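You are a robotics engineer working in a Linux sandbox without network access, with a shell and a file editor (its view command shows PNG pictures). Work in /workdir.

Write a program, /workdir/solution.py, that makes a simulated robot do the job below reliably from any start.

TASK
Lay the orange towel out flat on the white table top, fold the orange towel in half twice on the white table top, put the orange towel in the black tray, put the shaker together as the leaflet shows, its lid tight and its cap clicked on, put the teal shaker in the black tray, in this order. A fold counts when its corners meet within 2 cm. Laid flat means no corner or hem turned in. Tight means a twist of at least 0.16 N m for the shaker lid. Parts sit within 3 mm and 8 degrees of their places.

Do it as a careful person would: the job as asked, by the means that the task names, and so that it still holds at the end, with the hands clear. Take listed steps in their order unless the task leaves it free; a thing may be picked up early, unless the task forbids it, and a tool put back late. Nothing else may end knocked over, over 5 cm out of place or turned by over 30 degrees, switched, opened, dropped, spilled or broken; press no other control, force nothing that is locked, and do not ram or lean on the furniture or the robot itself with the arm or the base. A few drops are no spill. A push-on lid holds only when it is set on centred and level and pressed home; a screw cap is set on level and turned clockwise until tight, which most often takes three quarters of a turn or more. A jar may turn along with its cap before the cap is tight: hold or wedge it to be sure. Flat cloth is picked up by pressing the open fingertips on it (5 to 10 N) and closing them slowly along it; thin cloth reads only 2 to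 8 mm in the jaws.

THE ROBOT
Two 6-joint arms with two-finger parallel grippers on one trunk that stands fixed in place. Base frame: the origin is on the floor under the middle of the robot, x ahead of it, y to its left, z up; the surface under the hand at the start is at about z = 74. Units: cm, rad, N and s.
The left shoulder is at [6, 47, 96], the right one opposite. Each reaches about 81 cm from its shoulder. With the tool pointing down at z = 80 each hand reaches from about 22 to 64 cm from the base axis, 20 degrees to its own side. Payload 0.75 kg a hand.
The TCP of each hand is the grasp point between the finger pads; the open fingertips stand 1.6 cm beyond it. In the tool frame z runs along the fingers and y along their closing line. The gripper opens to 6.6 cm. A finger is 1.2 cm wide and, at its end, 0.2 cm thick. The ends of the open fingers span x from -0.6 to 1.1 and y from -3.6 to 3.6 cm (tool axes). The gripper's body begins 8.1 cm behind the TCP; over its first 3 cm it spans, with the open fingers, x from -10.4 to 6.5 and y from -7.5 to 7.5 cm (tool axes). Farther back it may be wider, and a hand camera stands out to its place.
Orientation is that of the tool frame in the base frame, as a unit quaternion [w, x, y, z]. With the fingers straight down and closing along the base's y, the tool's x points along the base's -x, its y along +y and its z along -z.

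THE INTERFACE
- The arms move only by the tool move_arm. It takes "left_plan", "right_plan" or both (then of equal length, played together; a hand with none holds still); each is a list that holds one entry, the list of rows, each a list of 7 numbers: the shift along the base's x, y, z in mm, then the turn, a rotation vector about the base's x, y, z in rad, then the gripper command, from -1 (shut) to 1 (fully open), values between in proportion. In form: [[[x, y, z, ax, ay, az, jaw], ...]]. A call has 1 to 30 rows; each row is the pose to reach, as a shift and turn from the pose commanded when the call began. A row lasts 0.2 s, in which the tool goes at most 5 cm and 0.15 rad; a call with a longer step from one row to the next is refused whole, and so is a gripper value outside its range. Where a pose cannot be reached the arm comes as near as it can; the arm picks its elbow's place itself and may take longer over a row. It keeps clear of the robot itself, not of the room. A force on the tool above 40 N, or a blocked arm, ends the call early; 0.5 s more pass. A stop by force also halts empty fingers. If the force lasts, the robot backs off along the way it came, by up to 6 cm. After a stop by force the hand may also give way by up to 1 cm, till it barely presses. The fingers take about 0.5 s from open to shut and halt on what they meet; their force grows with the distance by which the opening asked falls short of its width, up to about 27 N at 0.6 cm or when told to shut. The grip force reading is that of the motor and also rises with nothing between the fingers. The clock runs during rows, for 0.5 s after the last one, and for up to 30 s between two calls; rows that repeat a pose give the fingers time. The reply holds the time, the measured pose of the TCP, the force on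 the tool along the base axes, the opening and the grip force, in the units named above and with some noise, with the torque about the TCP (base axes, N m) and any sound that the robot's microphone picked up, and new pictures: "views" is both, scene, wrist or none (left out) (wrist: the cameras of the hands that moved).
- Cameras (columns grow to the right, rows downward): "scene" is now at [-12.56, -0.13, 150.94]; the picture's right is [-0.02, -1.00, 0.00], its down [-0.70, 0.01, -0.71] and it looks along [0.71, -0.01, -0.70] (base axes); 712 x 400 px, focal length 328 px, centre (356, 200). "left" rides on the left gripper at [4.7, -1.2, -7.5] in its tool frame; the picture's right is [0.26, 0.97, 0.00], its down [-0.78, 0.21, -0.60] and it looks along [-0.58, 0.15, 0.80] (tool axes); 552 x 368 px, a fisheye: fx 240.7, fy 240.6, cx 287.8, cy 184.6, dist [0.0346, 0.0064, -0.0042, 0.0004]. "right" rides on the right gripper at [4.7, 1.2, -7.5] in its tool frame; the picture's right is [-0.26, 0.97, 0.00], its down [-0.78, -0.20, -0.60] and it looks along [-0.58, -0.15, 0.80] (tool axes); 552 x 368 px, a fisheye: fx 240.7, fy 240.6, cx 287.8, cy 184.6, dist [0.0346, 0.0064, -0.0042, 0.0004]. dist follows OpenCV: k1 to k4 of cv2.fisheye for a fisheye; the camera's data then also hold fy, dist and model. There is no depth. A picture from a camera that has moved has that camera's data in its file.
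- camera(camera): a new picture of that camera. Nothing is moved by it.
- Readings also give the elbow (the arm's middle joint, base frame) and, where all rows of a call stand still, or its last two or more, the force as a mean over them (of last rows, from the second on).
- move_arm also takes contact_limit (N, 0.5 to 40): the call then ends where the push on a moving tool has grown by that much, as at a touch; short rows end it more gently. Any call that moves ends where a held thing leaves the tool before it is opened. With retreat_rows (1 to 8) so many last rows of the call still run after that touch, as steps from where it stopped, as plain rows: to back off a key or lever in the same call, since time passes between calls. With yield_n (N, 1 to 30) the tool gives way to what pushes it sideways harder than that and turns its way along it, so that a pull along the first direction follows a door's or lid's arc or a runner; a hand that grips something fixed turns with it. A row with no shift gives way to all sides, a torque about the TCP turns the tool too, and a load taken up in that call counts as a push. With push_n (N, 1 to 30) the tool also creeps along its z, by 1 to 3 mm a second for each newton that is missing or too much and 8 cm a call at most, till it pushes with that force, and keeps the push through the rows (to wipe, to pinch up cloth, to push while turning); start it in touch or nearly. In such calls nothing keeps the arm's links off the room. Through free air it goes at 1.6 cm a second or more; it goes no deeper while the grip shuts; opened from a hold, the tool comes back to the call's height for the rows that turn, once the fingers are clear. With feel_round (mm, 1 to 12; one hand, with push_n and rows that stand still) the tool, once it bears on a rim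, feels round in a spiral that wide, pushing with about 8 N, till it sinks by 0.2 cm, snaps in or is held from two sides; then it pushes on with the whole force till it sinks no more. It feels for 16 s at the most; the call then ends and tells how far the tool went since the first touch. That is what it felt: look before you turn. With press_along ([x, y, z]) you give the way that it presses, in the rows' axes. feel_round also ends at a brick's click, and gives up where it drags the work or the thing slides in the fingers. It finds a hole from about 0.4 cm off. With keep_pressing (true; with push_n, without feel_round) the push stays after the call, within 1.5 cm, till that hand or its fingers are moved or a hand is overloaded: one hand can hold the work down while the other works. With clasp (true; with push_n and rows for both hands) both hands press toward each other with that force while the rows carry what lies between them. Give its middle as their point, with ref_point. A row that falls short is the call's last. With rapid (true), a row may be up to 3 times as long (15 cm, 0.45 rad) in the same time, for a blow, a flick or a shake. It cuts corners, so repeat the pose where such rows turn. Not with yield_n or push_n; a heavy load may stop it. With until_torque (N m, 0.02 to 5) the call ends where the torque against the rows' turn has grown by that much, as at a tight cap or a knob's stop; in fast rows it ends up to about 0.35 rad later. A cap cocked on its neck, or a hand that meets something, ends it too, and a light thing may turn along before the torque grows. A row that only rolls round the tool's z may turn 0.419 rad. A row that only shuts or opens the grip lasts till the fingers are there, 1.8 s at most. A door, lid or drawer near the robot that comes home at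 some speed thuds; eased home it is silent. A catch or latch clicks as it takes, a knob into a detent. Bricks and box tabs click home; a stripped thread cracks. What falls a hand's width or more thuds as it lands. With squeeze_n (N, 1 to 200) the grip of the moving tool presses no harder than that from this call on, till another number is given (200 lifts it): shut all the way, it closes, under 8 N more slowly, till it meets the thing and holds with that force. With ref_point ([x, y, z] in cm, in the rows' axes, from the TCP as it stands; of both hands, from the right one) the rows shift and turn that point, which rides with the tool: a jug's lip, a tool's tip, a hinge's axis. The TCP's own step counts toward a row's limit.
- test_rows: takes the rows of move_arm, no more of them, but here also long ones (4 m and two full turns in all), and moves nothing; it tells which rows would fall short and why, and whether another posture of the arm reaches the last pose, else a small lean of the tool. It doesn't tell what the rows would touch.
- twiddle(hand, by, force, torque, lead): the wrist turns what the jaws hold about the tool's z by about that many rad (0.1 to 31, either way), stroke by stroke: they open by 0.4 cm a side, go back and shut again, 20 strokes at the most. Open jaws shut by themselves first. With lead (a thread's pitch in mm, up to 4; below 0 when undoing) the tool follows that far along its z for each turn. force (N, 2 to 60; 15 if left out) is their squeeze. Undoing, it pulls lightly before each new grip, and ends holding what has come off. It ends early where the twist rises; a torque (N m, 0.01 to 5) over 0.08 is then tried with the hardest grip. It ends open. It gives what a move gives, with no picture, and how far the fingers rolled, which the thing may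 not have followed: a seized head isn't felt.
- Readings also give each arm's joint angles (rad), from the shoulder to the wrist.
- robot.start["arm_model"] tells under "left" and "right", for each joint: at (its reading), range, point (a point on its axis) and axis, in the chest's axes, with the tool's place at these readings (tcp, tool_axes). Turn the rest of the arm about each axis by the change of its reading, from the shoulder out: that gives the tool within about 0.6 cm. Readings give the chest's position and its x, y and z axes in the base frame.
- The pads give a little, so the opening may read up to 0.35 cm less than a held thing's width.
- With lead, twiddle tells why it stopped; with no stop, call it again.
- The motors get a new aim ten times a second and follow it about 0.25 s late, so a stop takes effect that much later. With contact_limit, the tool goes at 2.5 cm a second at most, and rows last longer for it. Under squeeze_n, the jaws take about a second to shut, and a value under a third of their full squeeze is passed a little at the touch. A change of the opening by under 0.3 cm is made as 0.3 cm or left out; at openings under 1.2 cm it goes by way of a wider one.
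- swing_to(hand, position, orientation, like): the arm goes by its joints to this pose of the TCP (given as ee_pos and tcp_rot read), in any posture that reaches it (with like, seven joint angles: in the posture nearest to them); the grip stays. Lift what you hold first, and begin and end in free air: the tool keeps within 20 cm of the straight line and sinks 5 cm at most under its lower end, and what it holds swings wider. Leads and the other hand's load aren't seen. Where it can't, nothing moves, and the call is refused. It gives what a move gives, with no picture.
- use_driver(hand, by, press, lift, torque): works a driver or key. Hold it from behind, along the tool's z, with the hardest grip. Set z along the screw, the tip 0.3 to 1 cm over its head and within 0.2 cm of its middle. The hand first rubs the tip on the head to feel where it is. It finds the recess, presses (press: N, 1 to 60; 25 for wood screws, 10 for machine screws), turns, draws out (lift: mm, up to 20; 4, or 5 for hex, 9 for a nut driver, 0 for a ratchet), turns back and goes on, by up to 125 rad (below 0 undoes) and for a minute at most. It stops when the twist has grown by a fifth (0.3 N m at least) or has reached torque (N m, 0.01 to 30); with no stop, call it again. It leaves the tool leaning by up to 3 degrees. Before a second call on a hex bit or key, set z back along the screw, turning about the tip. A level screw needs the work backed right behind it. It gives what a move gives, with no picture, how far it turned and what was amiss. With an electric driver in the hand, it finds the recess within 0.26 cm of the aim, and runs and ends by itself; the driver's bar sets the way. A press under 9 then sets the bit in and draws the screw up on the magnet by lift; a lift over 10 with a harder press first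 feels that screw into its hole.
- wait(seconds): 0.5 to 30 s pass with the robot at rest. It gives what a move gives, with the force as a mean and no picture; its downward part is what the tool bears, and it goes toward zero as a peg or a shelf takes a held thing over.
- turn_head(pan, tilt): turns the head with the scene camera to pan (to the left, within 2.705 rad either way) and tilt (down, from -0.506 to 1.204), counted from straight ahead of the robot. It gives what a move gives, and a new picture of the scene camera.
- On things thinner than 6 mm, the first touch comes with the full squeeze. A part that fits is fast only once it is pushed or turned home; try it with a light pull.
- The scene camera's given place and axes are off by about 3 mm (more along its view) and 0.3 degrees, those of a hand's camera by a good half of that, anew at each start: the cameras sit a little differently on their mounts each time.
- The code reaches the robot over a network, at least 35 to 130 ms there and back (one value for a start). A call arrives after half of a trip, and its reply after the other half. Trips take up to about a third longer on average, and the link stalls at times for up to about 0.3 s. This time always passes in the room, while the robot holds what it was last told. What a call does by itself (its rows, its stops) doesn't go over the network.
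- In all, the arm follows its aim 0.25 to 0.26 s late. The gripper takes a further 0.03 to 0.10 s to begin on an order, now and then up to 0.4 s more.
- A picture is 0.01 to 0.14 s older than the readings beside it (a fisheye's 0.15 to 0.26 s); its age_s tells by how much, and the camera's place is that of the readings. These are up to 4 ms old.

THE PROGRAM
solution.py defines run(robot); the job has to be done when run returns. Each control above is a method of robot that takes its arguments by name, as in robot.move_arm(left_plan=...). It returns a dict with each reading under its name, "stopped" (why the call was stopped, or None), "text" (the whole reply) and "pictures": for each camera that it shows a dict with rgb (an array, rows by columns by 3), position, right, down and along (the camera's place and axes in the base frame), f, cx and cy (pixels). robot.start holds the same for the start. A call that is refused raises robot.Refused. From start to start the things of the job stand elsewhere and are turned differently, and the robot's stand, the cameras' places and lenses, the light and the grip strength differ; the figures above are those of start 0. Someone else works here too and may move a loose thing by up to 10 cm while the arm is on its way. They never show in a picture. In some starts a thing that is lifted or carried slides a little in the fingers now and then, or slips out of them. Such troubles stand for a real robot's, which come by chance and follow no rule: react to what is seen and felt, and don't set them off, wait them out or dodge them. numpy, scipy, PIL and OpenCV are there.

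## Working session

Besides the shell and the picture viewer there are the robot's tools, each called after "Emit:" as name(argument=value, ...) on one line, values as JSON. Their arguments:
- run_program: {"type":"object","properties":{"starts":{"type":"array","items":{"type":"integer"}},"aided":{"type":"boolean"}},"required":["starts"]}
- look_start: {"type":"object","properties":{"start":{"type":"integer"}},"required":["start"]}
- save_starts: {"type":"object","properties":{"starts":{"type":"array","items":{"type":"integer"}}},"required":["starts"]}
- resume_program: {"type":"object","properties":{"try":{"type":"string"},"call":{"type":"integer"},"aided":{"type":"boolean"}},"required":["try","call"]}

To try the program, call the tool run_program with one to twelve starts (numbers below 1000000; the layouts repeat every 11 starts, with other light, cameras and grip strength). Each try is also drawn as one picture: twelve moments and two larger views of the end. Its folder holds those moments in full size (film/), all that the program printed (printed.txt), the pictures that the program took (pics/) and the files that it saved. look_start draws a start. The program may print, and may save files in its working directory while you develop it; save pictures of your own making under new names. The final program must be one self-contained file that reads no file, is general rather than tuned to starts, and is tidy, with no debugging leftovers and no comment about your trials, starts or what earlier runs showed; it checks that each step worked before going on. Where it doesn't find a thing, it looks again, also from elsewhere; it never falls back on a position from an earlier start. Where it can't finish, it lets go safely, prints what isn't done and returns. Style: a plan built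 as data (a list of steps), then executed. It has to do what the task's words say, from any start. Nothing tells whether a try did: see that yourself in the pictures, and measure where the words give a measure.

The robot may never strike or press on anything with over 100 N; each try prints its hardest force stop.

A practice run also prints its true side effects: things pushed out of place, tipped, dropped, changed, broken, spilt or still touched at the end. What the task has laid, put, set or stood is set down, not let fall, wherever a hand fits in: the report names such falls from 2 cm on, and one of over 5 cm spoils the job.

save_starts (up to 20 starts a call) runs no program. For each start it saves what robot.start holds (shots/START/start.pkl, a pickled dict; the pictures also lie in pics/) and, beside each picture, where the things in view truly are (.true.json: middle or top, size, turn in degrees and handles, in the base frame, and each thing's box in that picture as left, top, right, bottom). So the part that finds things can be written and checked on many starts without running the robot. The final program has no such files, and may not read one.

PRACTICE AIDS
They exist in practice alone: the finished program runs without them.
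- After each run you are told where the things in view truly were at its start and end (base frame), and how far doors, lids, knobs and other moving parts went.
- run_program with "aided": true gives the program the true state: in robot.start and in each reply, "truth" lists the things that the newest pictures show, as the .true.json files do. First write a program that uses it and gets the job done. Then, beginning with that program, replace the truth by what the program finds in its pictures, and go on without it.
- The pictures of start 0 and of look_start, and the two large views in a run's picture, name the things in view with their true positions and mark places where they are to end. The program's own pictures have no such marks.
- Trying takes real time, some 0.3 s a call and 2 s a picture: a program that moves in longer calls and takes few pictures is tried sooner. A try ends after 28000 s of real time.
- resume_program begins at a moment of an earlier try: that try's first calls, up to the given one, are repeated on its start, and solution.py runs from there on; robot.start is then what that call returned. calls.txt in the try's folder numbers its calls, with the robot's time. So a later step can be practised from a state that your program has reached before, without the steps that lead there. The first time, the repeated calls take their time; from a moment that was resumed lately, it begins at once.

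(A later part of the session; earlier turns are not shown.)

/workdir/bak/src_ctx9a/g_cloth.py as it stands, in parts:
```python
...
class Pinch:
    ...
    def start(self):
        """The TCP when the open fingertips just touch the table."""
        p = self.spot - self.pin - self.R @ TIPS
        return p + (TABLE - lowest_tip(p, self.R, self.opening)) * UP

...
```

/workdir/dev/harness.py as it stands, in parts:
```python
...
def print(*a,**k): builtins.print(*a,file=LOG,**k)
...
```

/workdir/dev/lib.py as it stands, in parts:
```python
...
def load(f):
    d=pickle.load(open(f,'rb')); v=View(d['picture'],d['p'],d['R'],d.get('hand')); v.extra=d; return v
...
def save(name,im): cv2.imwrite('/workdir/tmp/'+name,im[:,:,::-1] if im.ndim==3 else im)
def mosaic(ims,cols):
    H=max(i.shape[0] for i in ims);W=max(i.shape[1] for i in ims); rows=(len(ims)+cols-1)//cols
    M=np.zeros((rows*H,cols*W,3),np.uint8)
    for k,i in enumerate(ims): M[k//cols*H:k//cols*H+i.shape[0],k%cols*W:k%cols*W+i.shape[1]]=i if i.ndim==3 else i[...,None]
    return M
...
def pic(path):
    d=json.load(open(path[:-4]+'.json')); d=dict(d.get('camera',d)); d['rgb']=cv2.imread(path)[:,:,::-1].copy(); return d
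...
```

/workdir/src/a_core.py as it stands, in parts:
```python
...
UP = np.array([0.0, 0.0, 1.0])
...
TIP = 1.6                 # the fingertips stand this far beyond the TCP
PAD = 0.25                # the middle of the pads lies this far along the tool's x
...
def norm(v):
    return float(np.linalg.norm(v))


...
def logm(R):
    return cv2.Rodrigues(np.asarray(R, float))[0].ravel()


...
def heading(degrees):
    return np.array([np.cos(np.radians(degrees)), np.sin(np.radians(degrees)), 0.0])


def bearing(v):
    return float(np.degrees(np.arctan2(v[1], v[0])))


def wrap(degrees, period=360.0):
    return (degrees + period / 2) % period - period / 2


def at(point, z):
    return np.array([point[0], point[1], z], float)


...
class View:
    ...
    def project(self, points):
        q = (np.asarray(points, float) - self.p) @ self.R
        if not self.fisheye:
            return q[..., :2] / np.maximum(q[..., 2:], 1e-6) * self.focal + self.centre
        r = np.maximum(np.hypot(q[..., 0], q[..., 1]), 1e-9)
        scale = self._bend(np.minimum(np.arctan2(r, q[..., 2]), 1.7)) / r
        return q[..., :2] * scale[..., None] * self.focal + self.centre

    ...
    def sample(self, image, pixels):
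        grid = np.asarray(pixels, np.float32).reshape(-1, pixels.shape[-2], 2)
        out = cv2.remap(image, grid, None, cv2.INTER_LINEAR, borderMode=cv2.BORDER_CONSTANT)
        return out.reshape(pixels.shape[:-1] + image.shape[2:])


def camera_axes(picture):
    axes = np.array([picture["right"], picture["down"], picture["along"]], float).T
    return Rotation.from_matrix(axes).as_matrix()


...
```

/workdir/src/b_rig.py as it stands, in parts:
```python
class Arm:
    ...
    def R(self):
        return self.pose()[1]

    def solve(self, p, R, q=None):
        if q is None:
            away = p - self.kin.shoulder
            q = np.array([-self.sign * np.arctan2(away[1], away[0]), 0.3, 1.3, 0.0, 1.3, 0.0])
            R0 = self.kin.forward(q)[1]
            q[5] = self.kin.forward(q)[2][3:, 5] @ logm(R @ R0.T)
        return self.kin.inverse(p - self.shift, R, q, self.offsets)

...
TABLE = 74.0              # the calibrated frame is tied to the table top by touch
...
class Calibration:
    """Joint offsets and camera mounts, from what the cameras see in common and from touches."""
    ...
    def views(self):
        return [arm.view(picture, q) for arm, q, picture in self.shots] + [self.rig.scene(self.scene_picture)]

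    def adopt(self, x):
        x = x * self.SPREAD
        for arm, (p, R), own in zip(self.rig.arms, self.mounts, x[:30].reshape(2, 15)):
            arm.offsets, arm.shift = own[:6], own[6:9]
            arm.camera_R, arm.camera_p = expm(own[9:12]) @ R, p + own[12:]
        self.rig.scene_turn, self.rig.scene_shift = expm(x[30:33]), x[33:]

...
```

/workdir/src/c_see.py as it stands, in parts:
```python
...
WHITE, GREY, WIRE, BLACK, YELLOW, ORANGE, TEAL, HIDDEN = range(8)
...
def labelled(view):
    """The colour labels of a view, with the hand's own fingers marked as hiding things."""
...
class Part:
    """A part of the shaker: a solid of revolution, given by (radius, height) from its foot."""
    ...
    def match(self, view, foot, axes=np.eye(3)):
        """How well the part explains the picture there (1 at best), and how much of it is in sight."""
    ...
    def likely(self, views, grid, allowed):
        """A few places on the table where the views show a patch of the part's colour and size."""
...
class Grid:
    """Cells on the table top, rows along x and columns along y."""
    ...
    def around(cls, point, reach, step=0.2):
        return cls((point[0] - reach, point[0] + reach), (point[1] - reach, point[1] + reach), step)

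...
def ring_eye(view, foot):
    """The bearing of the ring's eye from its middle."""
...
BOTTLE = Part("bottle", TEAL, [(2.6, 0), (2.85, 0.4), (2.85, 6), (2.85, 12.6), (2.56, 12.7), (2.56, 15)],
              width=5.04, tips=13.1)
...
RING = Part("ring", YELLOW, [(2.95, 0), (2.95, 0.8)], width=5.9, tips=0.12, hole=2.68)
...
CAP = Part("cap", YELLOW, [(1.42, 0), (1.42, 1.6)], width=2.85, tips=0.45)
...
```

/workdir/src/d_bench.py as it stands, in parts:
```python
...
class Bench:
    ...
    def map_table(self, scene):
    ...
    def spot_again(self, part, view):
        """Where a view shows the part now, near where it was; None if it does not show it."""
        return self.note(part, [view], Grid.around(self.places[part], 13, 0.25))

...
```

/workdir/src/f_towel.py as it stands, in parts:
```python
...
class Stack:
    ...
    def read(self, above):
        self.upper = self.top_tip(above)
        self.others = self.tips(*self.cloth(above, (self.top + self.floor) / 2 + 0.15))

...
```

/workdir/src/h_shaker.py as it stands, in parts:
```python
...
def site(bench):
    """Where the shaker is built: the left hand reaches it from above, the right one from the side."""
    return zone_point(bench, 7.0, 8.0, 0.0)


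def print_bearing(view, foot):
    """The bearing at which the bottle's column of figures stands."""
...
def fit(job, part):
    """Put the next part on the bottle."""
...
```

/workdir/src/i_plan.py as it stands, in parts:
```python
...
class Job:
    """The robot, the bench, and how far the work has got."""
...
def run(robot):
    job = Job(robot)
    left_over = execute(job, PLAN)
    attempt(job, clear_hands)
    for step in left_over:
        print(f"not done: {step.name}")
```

```bash
cd /workdir; cat > dev/off.py <<'EOF'
exec(open('/workdir/dev/lib.py').read())
import os
class _R:
    Refused=RuntimeError
    def __init__(s,start): s.start=start
def files(run): 
    return sorted(((int(os.path.basename(f).split('_')[0]),os.path.basename(f)[:-4].split('_')[1],f) for f in glob.glob('/workdir/runs/%s/pics/*.png'%run)))
def q_of(arm,d,mount,side=False):
    cp,cR=mount; R=camera_axes(d)@cR.T; p=np.array(d['position'])-R@cp
    o,sh=arm.offsets,arm.shift; arm.offsets,arm.shift=np.zeros(6),np.zeros(3)
    q=arm.solve(p,R)
    if q is None or side:
        away=p-arm.kin.shoulder
        for q5 in (0,1.5,-1.5,2.5,-2.5):
            q2=arm.solve(p,R,np.array([-arm.sign*np.arctan2(away[1],away[0]),0.0,1.3,0,-0.5,q5]))
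            if q2 is not None: q=q2; break
    arm.offsets,arm.shift=o,sh
    return q
def offline(run):
    n=int(run.split('start')[1]); cache='/workdir/tmp/off_%s.pkl'%run
    st=pickle.load(open(f'/workdir/shots/{n}/start.pkl','rb'))
    job=Job(_R(st)); rig=job.rig; F=files(run)
    mounts={a.side:(a.camera_p,a.camera_R) for a in rig.arms}
    shots=[]
    for arm in rig.arms:
        for k,c,f in [x for x in F if x[1]==arm.side and x[0]>0][:8]:
            d=pic(f); shots.append((arm,q_of(arm,d,mounts[arm.side]),d))
    scene=pic([x for x in F if x[1]=='scene' and x[0]>0][0][2])
    if os.path.exists(cache):
        cal=Calibration.__new__(Calibration); cal.rig,cal.shots,cal.scene_picture=rig,shots,scene; cal.mounts=[mounts['left'],mounts['right']]
        cal.adopt(pickle.load(open(cache,'rb')))
    else:
        cal=Calibration(rig,shots,scene); cal.fit((12,6,3,1.5,0.8,0.8)); cal.adopt(cal.x); pickle.dump(cal.x,open(cache,'wb'))
    job.views=cal.views(); job.bench.map_table(job.views[-1])
    def view(k,side=False,opening=None):
        _,c,f=next(x for x in F if x[0]==k); d=pic(f)
        if c=='scene': return rig.scene(d)
        arm=getattr(rig,c); q=q_of(arm,d,mounts[c],side); v=arm.view(d,q); v.q=q
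        if opening is not None: v.hand=(*v.hand[:2],opening)
        return v
    job.view=view; job.F=F
    return job
EOF
cat > tmp/k1.py <<'EOF'
exec(open('/workdir/dev/off.py').read())
import sys
for s in map(int,sys.argv[1:]):
    t=time.time(); job=offline('059_start%d'%s); print(s,time.time()-t,np.degrees(job.rig.left.offsets),np.degrees(job.rig.right.offsets),flush=True)
EOF
(OMP_NUM_THREADS=1 python3 tmp/k1.py 61 63 66 59 60 69 & OMP_NUM_THREADS=1 python3 tmp/k1.py 58 62 64 65 67 68; wait)
```

```text
61 2.9299330711364746 [ 0.6   0.46 -0.21 -2.03  0.57  1.65] [-1.    0.3  -0.04  3.34 -0.94  1.55]
58 2.948132038116455 [ 0.89  0.06 -0.48 -3.63 -0.17  1.79] [ 0.5   0.2  -0.54 -0.74 -3.42 -0.02]
63 2.9736826419830322 [-1.03  0.22 -0.07  2.22  0.62 -4.55] [-0.26 -0.05  0.1   0.87  0.85  1.56]
62 3.0960307121276855 [-1.39  0.88 -0.39  2.97  2.27  4.53] [ 1.53  0.48  0.25 -3.13 -1.85 -0.89]
66 3.056288957595825 [ 0.74 -0.1  -0.94 -0.86 -0.19 -0.74] [-1.02 -0.59  0.28  2.03  0.47 -2.1 ]
64 2.9504175186157227 [-0.31 -0.26  0.61  1.83 -1.75  3.54] [-1.18 -0.2   0.68  2.19  0.23 -2.33]
59 3.030559778213501 [-0.82 -0.1   0.12  1.69  0.68 -1.37] [ 0.12  0.11 -0.48  0.51  0.62 -0.73]
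65 3.0708744525909424 [-1.68  0.05 -0.07  4.57 -0.11  0.56] [ 0.91  0.4   0.18 -2.78 -1.36  1.11]
67 3.0570104122161865 [ 0.57 -0.21  0.15 -1.58  0.11  2.32] [ 0.03 -0.37  0.24 -0.64  0.78  2.42]
60 3.1376149654388428 [ 1.18  0.19 -0.01 -3.64  0.25 -0.74] [ 0.55  0.29  0.24 -1.48  0.09 -0.07]
68 3.0969722270965576 [-0.2   0.21 -0.1  -0.1   0.26 -1.39] [-1.3  -0.34  0.13  4.3  -0.57 -5.8 ]
69 3.0949649810791016 [ 0.82  0.05 -0.06 -3.73 -0.54  1.62] [ 0.67 -0.38  0.03 -0.68 -3.48  0.28]
```

```bash
cd /workdir; cat > tmp/k2.py <<'EOF'
exec(open('/workdir/dev/off.py').read())
import sys
ims=[]
for s in (59,60,61,62,63,64,65,66,67,68):
    job=offline('059_start%d'%s); F=job.F; b=job.bench
    # right pictures with horizontal camera
    rs=[k for k,c,f in F if c=='right' and json.load(open(f[:-4]+'.json'))['along'][2]>0]
    out=[]
    b.places[BOTTLE]=site(b)
    sk=max(k for k,c,f in F if c=='scene' and k<rs[0]); v=job.view(sk); foot=b.spot_again(BOTTLE,v); out.append('scene %d %s %.0f'%(sk,foot[:2],print_bearing(v,foot)))
    for k in rs[:3]:
        v=job.view(k,side=True); foot=b.spot_again(BOTTLE,v)
        if foot is None: out.append('none'); continue
        pb=print_bearing(v,foot); out.append('%d %s pb %.0f (rel %.0f)'%(k,foot[:2],pb,wrap(pb-bearing(v.p-foot))))
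        bearings, heights = pb + np.arange(-80, 81,0.5), np.arange(0.5, 14, 0.05)
        wall = foot + BOTTLE.radius * np.array([heading(x) for x in bearings]) + heights[::-1, None, None] * UP
        im=v.sample(v.rgb,v.project(wall)).copy(); im[:,160]=(255,0,0); im=im[:,40:-40].copy(); cv2.putText(im,'%d %d'%(s,k),(2,14),0,.5,(255,255,0),1)
        if k!=rs[0]: ims.append(im)
    es=[]
    for k,c,f in F:
        if c=='left' and k>rs[2]:
            d=json.load(open(f[:-4]+'.json'))
            if norm(np.array(d['position'])[:2]-foot[:2])<7.5 and d['position'][2]>96:
                v=job.view(k); y=labelled(v)==YELLOW
                e=ring_eye(v,foot+12.75*UP); 
                eyes = foot + 13.15 * UP + 4.1 * heading(e) + 1.05 * Part.CIRCLE
                cov=v.sample(y.astype(np.float32),v.project(eyes[None])).mean()
                es.append('%d:%.0f(%.1f)'%(k,e,cov))
    print(s,' | '.join(out)); print('     ',' '.join(es))
save('k2.png',mosaic(ims,8))
EOF
python3 tmp/k2.py
```

```text
59 scene 1002 [36.44  9.66] -138 | 1007 [36.38  9.6 ] pb -129 (rel -7) | 1012 [36.44  9.72] pb -129 (rel -7) | 1015 [36.28  9.47] pb -128 (rel -5)
      1023:-180(0.0) 1025:-180(0.0) 1068:-180(0.0) 1070:-180(0.0) 1099:-70(0.4) 1109:-56(0.6) 1111:-56(0.7) 1149:-56(1.0) 1183:-56(0.4) 1185:-57(0.4) 1231:-56(0.5) 1233:-56(0.6) 1286:-9(0.9)
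60 scene 430 [35.81  4.81] -138 | 437 [35.88  4.59] pb -102 (rel 22) | 439 [35.94  4.66] pb -102 (rel 22) | 442 [35.88  4.53] pb -102 (rel 24)
      450:-180(0.0) 452:-180(0.0) 483:-180(0.0) 485:-180(0.0) 516:52(0.4) 526:-22(0.4) 536:-26(0.7) 538:-24(0.7) 569:-24(1.0) 607:-26(0.5) 609:-26(0.5) 670:-24(0.6) 672:-22(0.4) 714:-24(0.9)
61 scene 486 [36.28  5.49] -150 | 491 [36.78  5.55] pb -149 (rel -26) | 495 [36.84  5.64] pb -149 (rel -25) | 497 [36.66  5.46] pb -148 (rel -22)
      502:-180(0.0) 504:-180(0.0) 547:-180(0.0) 549:-180(0.0) 582:-78(0.5) 593:-76(0.8) 595:-76(0.8) 632:-76(1.0) 678:122(0.2) 693:-78(0.6) 695:-78(0.6) 743:-78(0.5) 745:-78(0.5) 782:-78(0.7)
62 scene 421 [35.5   4.97] -145 | 428 [36.    4.78] pb -137 (rel -12) | 432 [35.94  4.72] pb -136 (rel -12) | 435 [35.88  4.72] pb -135 (rel -9)
      440:-180(0.0) 442:-180(0.0) 493:-180(0.0) 495:-180(0.0) 539:-51(0.4) 550:-54(0.6) 552:-54(0.6) 590:-54(1.0) 626:-58(0.2) 629:-60(0.2) 682:-57(0.6) 685:-56(0.6) 733:-56(0.9)
63 scene 670 [35.97  8.88] -137 | 676 [35.94  8.78] pb -131 (rel -8) | 678 [35.91  8.72] pb -131 (rel -8) | 680 [35.84  8.69] pb -130 (rel -6)
      685:-180(0.0) 687:-180(0.0) 721:-180(0.0) 723:-180(0.0) 750:-51(0.4) 760:-52(0.7) 762:-52(0.6) 793:-52(1.0) 832:-52(0.4) 834:-52(0.4) 879:-52(0.5) 881:-52(0.5) 928:-52(0.9)
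64 scene 463 [36.09  4.72] -135 | 468 [36.41  4.94] pb -124 (rel 1) | 470 [36.41  4.88] pb -124 (rel 1) | 475 [36.34  4.88] pb -123 (rel 3)
      480:-180(0.0) 482:-180(0.0) 520:-180(0.0) 523:-180(0.0) 559:-46(0.4) 569:-46(0.7) 571:-45(0.7) 602:-46(1.0) 643:-46(0.4) 645:-46(0.4) 690:-45(0.7) 692:-46(0.5) 740:-46(0.9)
65 scene 438 [36.12  6.32] -135 | 443 [36.41  6.35] pb -101 (rel 23) | 448 [36.34  6.32] pb -101 (rel 23) | 450 [36.34  6.29] pb -100 (rel 26)
      455:-180(0.0) 457:-180(0.0) 488:-180(0.0) 490:-180(0.0) 518:-22(0.4) 528:-24(0.7) 530:-22(0.7) 563:-24(1.0) 633:-24(0.5) 635:-24(0.5) 681:-22(0.6) 683:-22(0.5) 720:-26(0.9)
66 scene 761 [36.    5.69] -150 | 766 [35.81  5.63] pb -140 (rel -17) | 768 [35.78  5.56] pb -141 (rel -17) | 771 [35.69  5.44] pb -139 (rel -14)
      779:-180(0.0) 781:-180(0.0) 813:-180(0.0) 815:-180(0.0) 843:-144(0.4) 852:-102(0.5) 862:-57(0.7) 864:-57(0.7) 896:-57(1.0) 928:-58(0.5) 930:-58(0.5) 977:-58(0.6) 979:-58(0.6) 1015:-58(1.0)
67 scene 731 [36.47  4.88] -137 | 736 [36.34  5.06] pb -127 (rel -3) | 741 [36.41  5.12] pb -127 (rel -3) | 746 [36.31  4.94] pb -127 (rel -2)
      752:-180(0.0) 754:-180(0.0) 785:-180(0.0) 787:-180(0.0) 824:-60(0.4) 834:-50(0.7) 836:-51(0.7) 875:-51(1.0) 918:-51(0.4) 920:-51(0.4) 966:-52(0.6) 968:-52(0.6) 1003:-52(1.0)
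68 scene 418 [36.81  4.94] -124 | 422 [36.94  5.16] pb -83 (rel 41) | 424 [36.94  5.16] pb -83 (rel 42) | 429 [36.88  5.19] pb -82 (rel 43)
      434:-180(0.0) 436:-180(0.0) 479:-180(0.0) 481:-180(0.0) 518:-22(0.4) 528:-12(0.7) 530:-12(0.7) 562:-12(1.0) 597:-158(0.1) 607:-152(0.2) 627:-147(0.2) 647:-160(0.2) 662:-12(0.4) 664:-12(0.4) 710:-10(0.6) 712:-10(0.6) 749:-12(0.9)
```

View /workdir/tmp/k2.png

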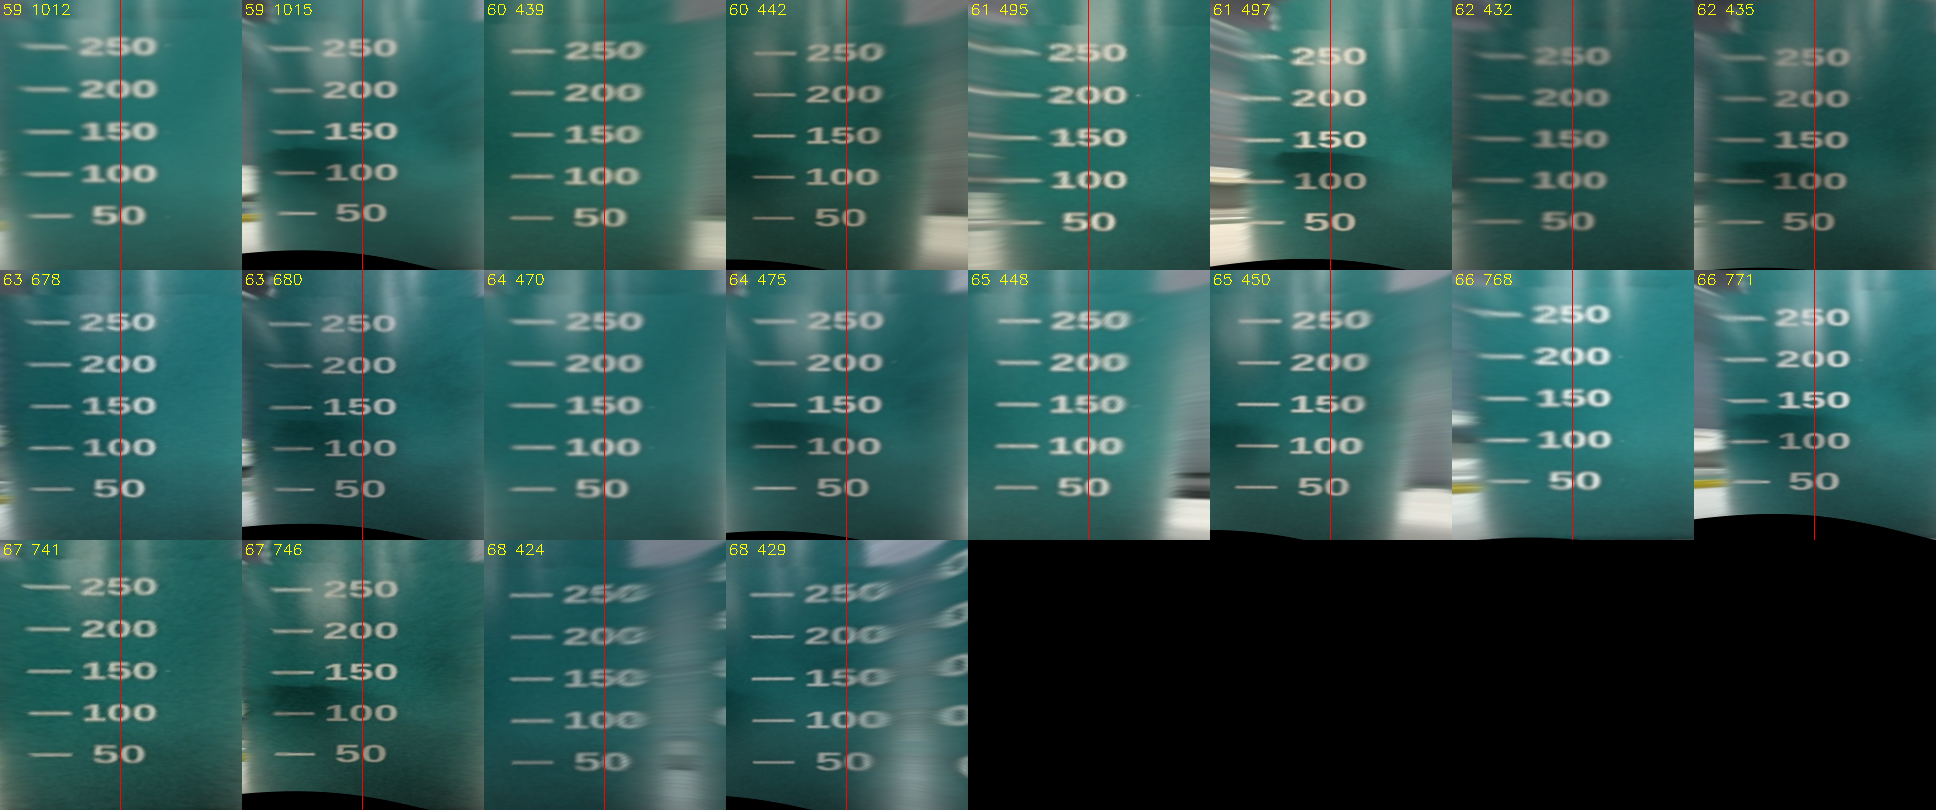

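```bash
cd /workdir; cat > tmp/k3.py <<'EOF'
exec(open('/workdir/dev/off.py').read())
ims=[]
for s in (60,61,62,63,64,65,66,67,68):
    job=offline('059_start%d'%s); F=job.F; b=job.bench
    ks=[k for k,c,f in F if c=='scene'][-3:]
    out=[]
    for k in (ks[0],ks[2]):
        v=job.view(k)
        g=Grid.around(site(b),5,0.25) if k==ks[0] else Grid.around(b.tray[0],20,0.25)
        teal=labelled(v)==TEAL
        foot=BOTTLE.likely([v],g,np.ones(g.points.shape[:2]))
        if not foot: out.append('none'); continue
        foot=foot[0]+(k!=ks[0])*0.4*UP
        foot=BOTTLE.fit(v,foot,reach=2.0)[0]
        top=CAP.fit(v,foot+17.25*UP,reach=2.0)[0]
        e=ring_eye(v,at(top,foot[2]+12.75)); pb=print_bearing(v,foot)
        out.append('%d foot %s top %s eye %.0f pb %.0f'%(k,foot[:2],top[:2],e,pb))
        c=v.project(foot+11*UP).astype(int); im=cv2.resize(v.rgb[c[1]-35:c[1]+35,c[0]-35:c[0]+35],None,fx=4,fy=4,interpolation=cv2.INTER_CUBIC).copy(); cv2.putText(im,'%d %d'%(s,k),(2,14),0,.5,(255,0,0),1); ims.append(im)
    print(s,' | '.join(out))
save('k2.png',mosaic(ims,6))
EOF
python3 tmp/k3.py; tail -32 runs/059_start61/calls.txt | tr '\n' ';'
```

```text
60 720 foot [33.    3.69] top [35.    4.41] eye 6 pb -116 | 732 foot [ 60.85 -33.27] top [ 62.85 -34.08] eye -57 pb 191
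61 none | 802 foot [ 61.26 -28.95] top [ 63.26 -30.88] eye -10 pb 225
62 740 foot [32.5   4.25] top [34.5   5.25] eye 6 pb -110 | 752 foot [ 54.77 -49.52] top [ 56.64 -50.58] eye -114 pb 154
63 935 foot [33.    7.91] top [35.    9.09] eye 10 pb -115 | 947 foot [ 51.84 -39.37] top [ 53.27 -40.49] eye -30 pb 130
64 749 foot [32.75  4.31] top [34.75  5.19] eye 4 pb -110 | 761 foot [ 50.78 -43.13] top [ 52.78 -43.82] eye -39 pb 108
65 728 foot [33.25  5.7 ] top [35.25  6.48] eye 6 pb -120 | 740 foot [ 53.5  -43.32] top [ 54.4  -44.64] eye -32 pb 102
66 1024 foot [33.25  4.63] top [35.25  5.66] eye 6 pb -126 | 1036 foot [ 56.95 -34.87] top [ 58.95 -36.5 ] eye -21 pb 185
67 1011 foot [33.25  4.25] top [35.25  5.19] eye 6 pb -110 | 1023 foot [ 54.25 -29.84] top [ 56.25 -30.72] eye -15 pb 90
68 755 foot [33.25  4.03] top [35.25  4.91] eye 4 pb -195 | 767 foot [ 61.32 -39.73] top [ 62.85 -41.41] eye -26 pb 115
723 1373.1 s move_arm;724 1374.5 s move_arm;725 1375.8 s move_arm;726 1377.0 s move_arm;727 1378.8 s move_arm;728 1380.7 s move_arm;729 1382.5 s move_arm;730 1384.3 s move_arm;731 1385.8 s move_arm;732 1387.6 s move_arm;733 1389.6 s move_arm;734 1390.7 s move_arm;735 1390.8 s camera;736 1394.9 s move_arm;737 1396.3 s move_arm;738 1398.8 s move_arm;739 1401.0 s move_arm;740 1402.2 s move_arm;741 1404.9 s move_arm;742 1405.0 s camera;743 1411.9 s move_arm;744 1416.8 s move_arm;745 1417.0 s camera;746 1418.7 s move_arm;747 1420.8 s move_arm;748 1422.2 s move_arm;749 1424.4 s move_arm;750 1427.0 s move_arm;751 1429.3 s move_arm;752 1431.5 s swing_to;753 1435.3 s move_arm;754 1435.4 s camera;
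```

View /workdir/tmp/k2.png

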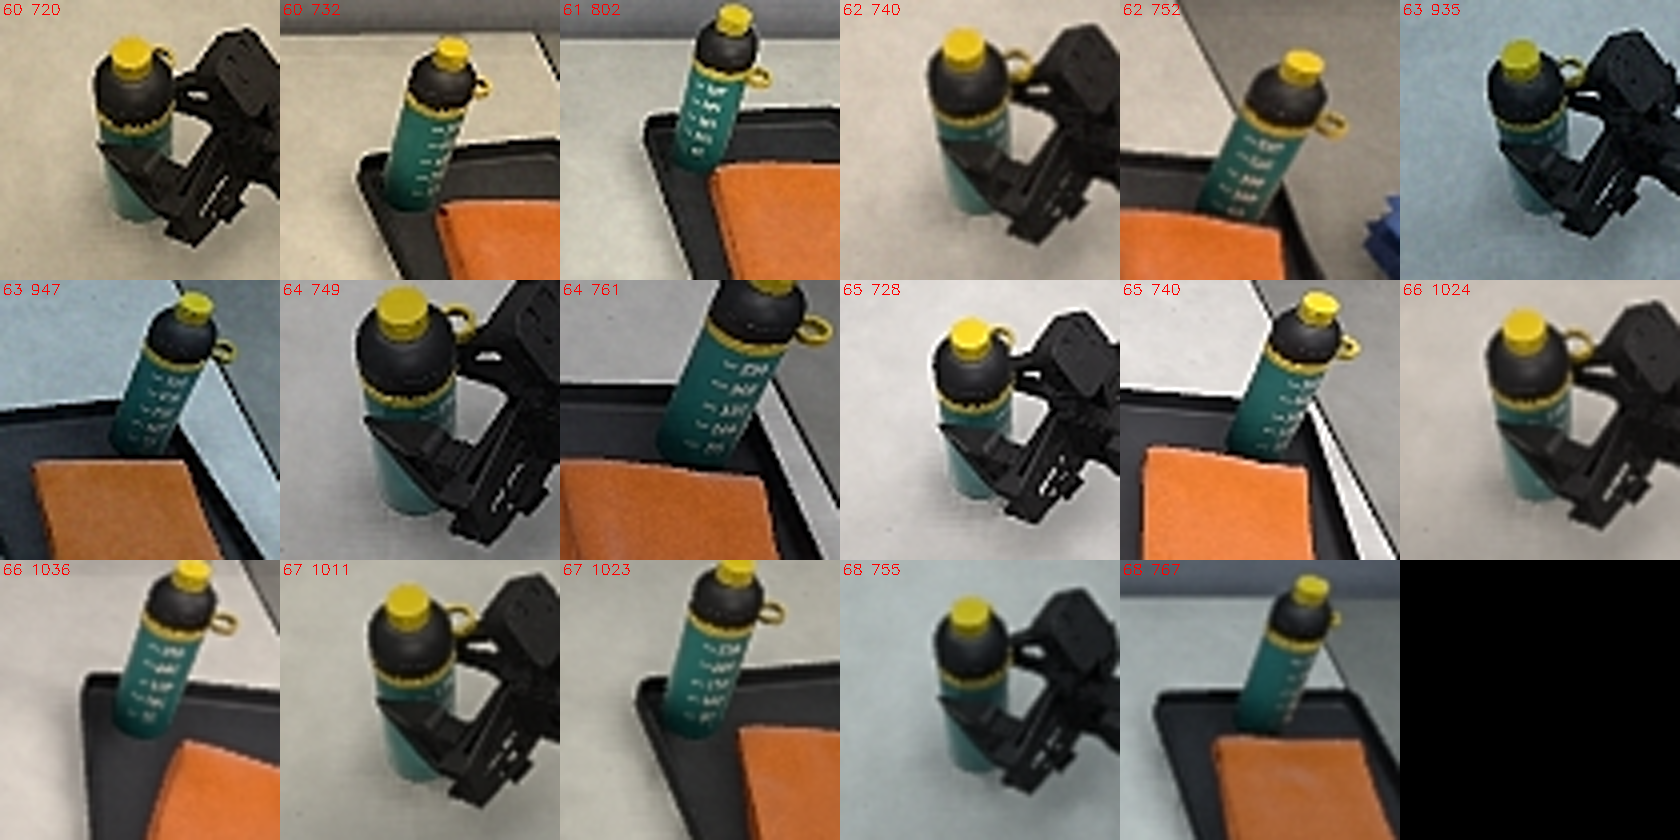

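```bash
cd /workdir; cat > tmp/k4.py <<'EOF'
exec(open('/workdir/dev/off.py').read())
ims=[]
E={59:(1099,1109,-129),60:(526,536,-102),61:(582,593,-149),62:(539,550,-136),63:(750,760,-131),64:(559,569,-124),65:(518,528,-101),66:(852,862,-141),67:(824,834,-127),68:(518,528,-83)}
def eye2(view,foot,axes=np.eye(3)):
    yellow = (labelled(view) == YELLOW).astype(np.float32)
    bearings = np.arange(-180, 180, 0.5)
    eyes = foot + np.array([0.4 * UP + 4.1 * heading(b) + 1.05 * Part.CIRCLE for b in bearings])@axes.T
    cover = view.sample(yellow, view.project(eyes)).mean(1)
    return float(bearings[np.argmax(ndimage.gaussian_filter1d(cover, 6.0, mode="wrap"))])
for s,(ke,ka,pb) in E.items():
    job=offline('059_start%d'%s); F=job.F; b=job.bench
    ks=[k for k,c,f in F if c=='left' and k<=ke][-(4 if s==66 else 3):]
    out=[]
    ve=job.view(ke,opening=5.8); yaw_e=bearing(-ve.hand[1][:,0])
    for k in ks:
        v=job.view(k,opening=5.8); p,R,_=v.hand
        foot=p+R@[PAD,0,TIP+0.1]
        sh=np.c_[R.T,np.zeros((3,3))]
        f1,a1=RING.fit(v,foot,np.eye(3),sh[:2],reach=0.7,fine=0.01)
        tipping = np.r_[-np.cross(0.3 * R[:, 1], RING.tips * UP), 0.3 * R[:, 1]]
        f2,a2=RING.fit(v,f1,a1,np.vstack([sh,tipping]),reach=1.0,fine=0.01)
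        d=yaw_e-bearing(-R[:,0])
        out.append('%d: %.1f %.1f tip %.0f (rel %.0f, lean %.0f)'%(k,wrap(ring_eye(v,f1)+d),wrap(eye2(v,f2,a2)+d),np.degrees(norm(logm(a2))),wrap(ring_eye(v,f1)-bearing(-R[:,0])),np.degrees(np.arccos(-R[2,2]))))
    va=job.view(ka); f=RING.fit(va,at(f2,TABLE+12.75),reach=0.8)[0]; m=BOTTLE.fit(job.view(ka),at(f2,TABLE),reach=0.8)[0]
    print(s,'want %.1f'%(pb+75.5),' | '.join(out),'-> after',eye2(va,f),eye2(va,m+12.75*UP))
    for v in (ve,va):
        c=v.project(f2).astype(int); im=v.rgb[max(c[1]-130,0):c[1]+130,c[0]-130:c[0]+130].copy(); cv2.putText(im,'%d'%(s),(2,14),0,.5,(255,0,0),1); ims.append(im)
save('k2.png',mosaic(ims,7))
EOF
python3 tmp/k4.py
```

```text
59 want -53.5 1083: -55.3 -55.3 tip 0 (rel 39, lean 0) | 1085: -55.6 -55.6 tip 1 (rel 39, lean 0) | 1099: -55.5 -55.0 tip 5 (rel 39, lean 0) -> after -54.5 -54.5
60 want -26.5 501: -25.2 -26.2 tip 2 (rel 0, lean 1) | 516: -27.0 -26.0 tip 0 (rel -1, lean 1) | 526: -25.5 -26.0 tip 2 (rel 0, lean 0) -> after -25.5 -25.5
61 want -73.5 566: -75.1 -75.1 tip 1 (rel 20, lean 0) | 568: -75.1 -75.1 tip 0 (rel 20, lean 0) | 582: -75.0 -74.0 tip 2 (rel 20, lean 0) -> after -75.0 -73.5
62 want -60.5 523: -48.9 -58.4 tip 12 (rel -13, lean 0) | 525: -47.7 -58.7 tip 12 (rel -12, lean 0) | 539: -58.5 -57.5 tip 2 (rel -23, lean 12) -> after -59.0 -57.5
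63 want -55.5 739: -55.2 -54.2 tip 8 (rel -11, lean 1) | 741: -58.1 -54.1 tip 6 (rel -14, lean 0) | 750: -54.0 -54.0 tip 1 (rel -10, lean 8) -> after -54.5 -54.5
64 want -48.5 537: -48.0 -48.0 tip 1 (rel 20, lean 0) | 539: -45.2 -45.7 tip 1 (rel 23, lean 1) | 559: -45.0 -45.5 tip 0 (rel 23, lean 0) -> after -46.0 -45.0
65 want -25.5 507: -24.9 -24.9 tip 1 (rel 9, lean 0) | 509: -25.2 -24.7 tip 2 (rel 9, lean 0) | 518: -24.0 -24.5 tip 0 (rel 10, lean 1) -> after -24.0 -24.0
66 want -65.5 831: -64.1 -64.6 tip 1 (rel 39, lean 0) | 833: -64.5 -64.5 tip 1 (rel 39, lean 0) | 843: -62.7 -62.2 tip 2 (rel 41, lean 1) | 852: -61.5 -61.0 tip 1 (rel 42, lean 1) -> after -59.5 -60.0
67 want -51.5 803: -52.0 -52.5 tip 1 (rel 39, lean 0) | 805: -52.4 -52.9 tip 1 (rel 39, lean 1) | 824: -52.5 -50.5 tip 3 (rel 39, lean 1) -> after -51.5 -51.5
68 want -7.5 496: -8.3 -8.3 tip 1 (rel 39, lean 0) | 498: -7.7 -8.2 tip 0 (rel 39, lean 0) | 518: -7.5 -8.0 tip 0 (rel 40, lean 0) -> after -6.5 -6.5
```

View /workdir/tmp/k2.png

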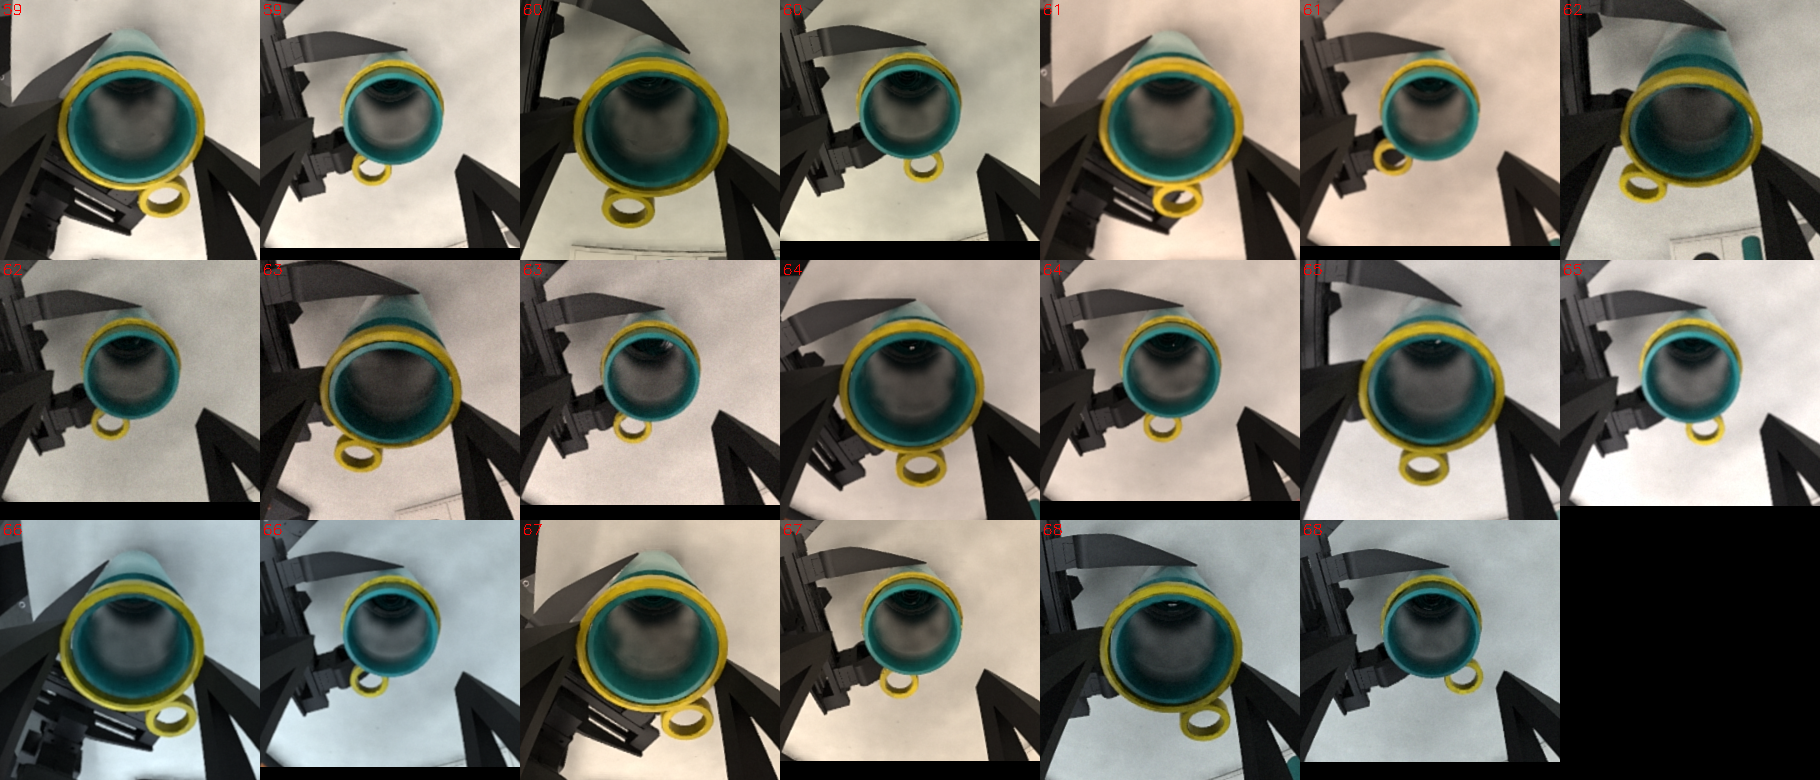

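```bash
cd /workdir; cat > tmp/k5.py <<'EOF'
exec(open('/workdir/dev/off.py').read())
ims=[]
for s in (59,60,61,62,63,64,65,66,67,68):
    job=offline('059_start%d'%s); F=job.F; b=job.bench
    ks=[k for k,c,f in F if c=='left' and (s!=59 or k<1260)]
    ks=ks[-5:] if s==59 else ks[-6:-1]
    out=[]
    for k in ks[-2:]:
        v=job.view(k,opening=2.8); p,R,_=v.hand
        foot=p+R@[PAD,0,TIP+0.45]
        sh=np.c_[R.T,np.zeros((3,3))]
        f1,a1=CAP.fit(v,foot,np.eye(3),sh[:2],reach=0.7,fine=0.01)
        tipping = np.r_[-np.cross(0.3 * R[:, 1], CAP.tips * UP), 0.3 * R[:, 1]]
        f2,a2=CAP.fit(v,f1,a1,np.vstack([sh,tipping]),reach=1.0,fine=0.01)
        out.append('%d: %s m %.2f | %s m %.2f tip %.0f lean %.0f'%(k,R.T@(f1-p),CAP.match(v,f1,a1)[0],R.T@(f2-p),CAP.match(v,f2,a2)[0],np.degrees(norm(logm(a2))),np.degrees(np.arccos(-R[2,2]))))
    c=v.project(f1).astype(int); im=cv2.resize(v.rgb[c[1]-60:c[1]+70,c[0]-70:c[0]+70],None,fx=2,fy=2).copy(); cv2.putText(im,'%d %d'%(s,k),(2,14),0,.5,(255,0,0),1); ims.append(im)
    v=job.view(ks[-5]); im=cv2.resize(v.rgb[20:170,220:370],None,fx=1.75,fy=1.75).copy(); cv2.putText(im,'%d %d'%(s,ks[-5]),(2,14),0,.5,(255,0,0),1); ims.append(im)
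    print(s,'\n   '.join(out))
save('k2.png',mosaic(ims,6))
EOF
python3 tmp/k5.py; awk '$1>=1150 && $1<=1240' runs/059_start59/calls.txt | tr '\n' ';' | sed 's/move_arm/m/g'; ls runs/059_start59/film
```

```text
59 1247: [0.25 0.04 2.05] m 0.98 | [0.32 0.04 1.97] m 0.99 tip 5 lean 0
   1249: [0.23 0.07 2.05] m 0.99 | [0.23 0.07 2.05] m 0.99 tip 0 lean 1
60 687: [0.4  0.01 2.05] m 0.99 | [0.39 0.01 2.05] m 0.99 tip 1 lean 0
   689: [0.38 0.02 2.05] m 0.98 | [ 0.33 -0.01  2.07] m 0.99 tip 7 lean 0
61 760: [0.51 0.03 2.05] m 0.98 | [0.47 0.03 2.05] m 0.99 tip 5 lean 0
   762: [0.47 0.02 2.05] m 0.96 | [0.41 0.02 2.11] m 0.98 tip 7 lean 0
62 700: [0.13 0.02 2.05] m 0.99 | [0.09 0.02 2.05] m 0.99 tip 5 lean 1
   702: [0.11 0.01 2.05] m 0.97 | [0.03 0.03 2.07] m 0.99 tip 10 lean 1
63 895: [0.45 0.01 2.05] m 0.96 | [ 0.37 -0.    2.13] m 0.98 tip 8 lean 1
   897: [0.41 0.03 2.05] m 0.95 | [0.29 0.02 2.28] m 0.99 tip 6 lean 0
64 707: [0.26 0.03 2.05] m 0.99 | [0.25 0.03 2.05] m 0.99 tip 1 lean 1
   709: [0.23 0.03 2.05] m 0.98 | [0.17 0.03 2.05] m 0.99 tip 7 lean 1
65 698: [0.29 0.04 2.05] m 0.99 | [0.29 0.04 2.05] m 0.99 tip 0 lean 1
   700: [0.27 0.04 2.05] m 0.98 | [0.22 0.04 2.05] m 0.99 tip 7 lean 0
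66 993: [-0.13  0.04  2.05] m 0.97 | [-0.06  0.04  1.93] m 0.99 tip 1 lean 0
   995: [-0.14  0.03  2.05] m 0.99 | [-0.14  0.03  2.03] m 0.99 tip 1 lean 1
67 981: [-0.11  0.03  2.05] m 0.98 | [-0.06  0.03  1.99] m 0.99 tip 2 lean 0
   983: [-0.13  0.02  2.05] m 0.99 | [-0.12  0.02  2.05] m 0.99 tip 2 lean 0
68 727: [0.14 0.01 2.05] m 0.99 | [0.16 0.01 2.05] m 0.99 tip 2 lean 0
   729: [0.12 0.02 2.05] m 0.98 | [0.05 0.01 2.07] m 0.99 tip 7 lean 0
1150 2406.7 s m;1151 2409.8 s m;1152 2413.0 s m;1153 2416.2 s m;1154 2419.0 s m;1155 2420.8 s m;1156 2422.4 s m;1157 2429.0 s m;1158 2432.6 s m;1159 2433.6 s m;1160 2434.9 s m;1161 2436.1 s m;1162 2437.3 s m;1163 2438.5 s m;1164 2440.5 s m;1165 2441.9 s m;1166 2445.3 s m;1167 2448.4 s m;1168 2451.6 s m;1169 2454.8 s m;1170 2458.0 s m;1171 2461.2 s m;1172 2465.6 s m;1173 2467.0 s m;1174 2468.4 s m;1175 2469.7 s m;1176 2471.1 s m;1177 2472.5 s m;1178 2474.3 s m;1179 2475.9 s m;1180 2479.7 s m;1181 2480.7 s m;1182 2480.7 s camera;1183 2481.8 s m;1184 2481.8 s camera;1185 2485.8 s m;1186 2485.8 s camera;1187 2487.1 s m;1188 2488.1 s m;1189 2489.1 s m;1190 2489.2 s camera;1191 2490.2 s m;1192 2491.6 s m;1193 2493.0 s m;1194 2494.3 s m;1195 2496.4 s m;1196 2497.6 s m;1197 2502.4 s m;1198 2502.5 s camera;1199 2506.0 s m;1200 2506.0 s camera;1201 2509.7 s m;1202 2511.1 s m;1203 2512.5 s m;1204 2513.8 s m;1205 2515.2 s m;1206 2516.6 s m;1207 2518.0 s m;1208 2519.6 s m;1209 2521.0 s m;1210 2522.3 s m;1211 2523.7 s m;1212 2525.1 s m;1213 2526.7 s m;1214 2528.3 s m;1215 2529.7 s m;1216 2531.1 s m;1217 2532.4 s m;1218 2533.8 s m;1219 2535.2 s m;1220 2536.6 s m;1221 2537.9 s m;1222 2539.7 s m;1223 2541.5 s m;1224 2543.3 s m;1225 2545.1 s m;1226 2546.8 s m;1227 2552.9 s m;1228 2555.1 s m;1229 2556.5 s m;1230 2558.3 s m;1231 2559.7 s m;1232 2561.1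 s m;1233 2561.1 s camera;1234 2562.9 s m;1235 2565.5 s m;1236 2568.4 s m;1237 2568.4 s camera;1238 2572.3 s m;1239 2573.7 s m;1240 2576.0 s m;00_0s.png
01_293s.png
02_859s.png
03_1139s.png
04_1354s.png
05_1724s.png
06_1838s.png
07_1936s.png
08_2027s.png
09_2116s.png
10_2739s.png
11_2910s.png
```

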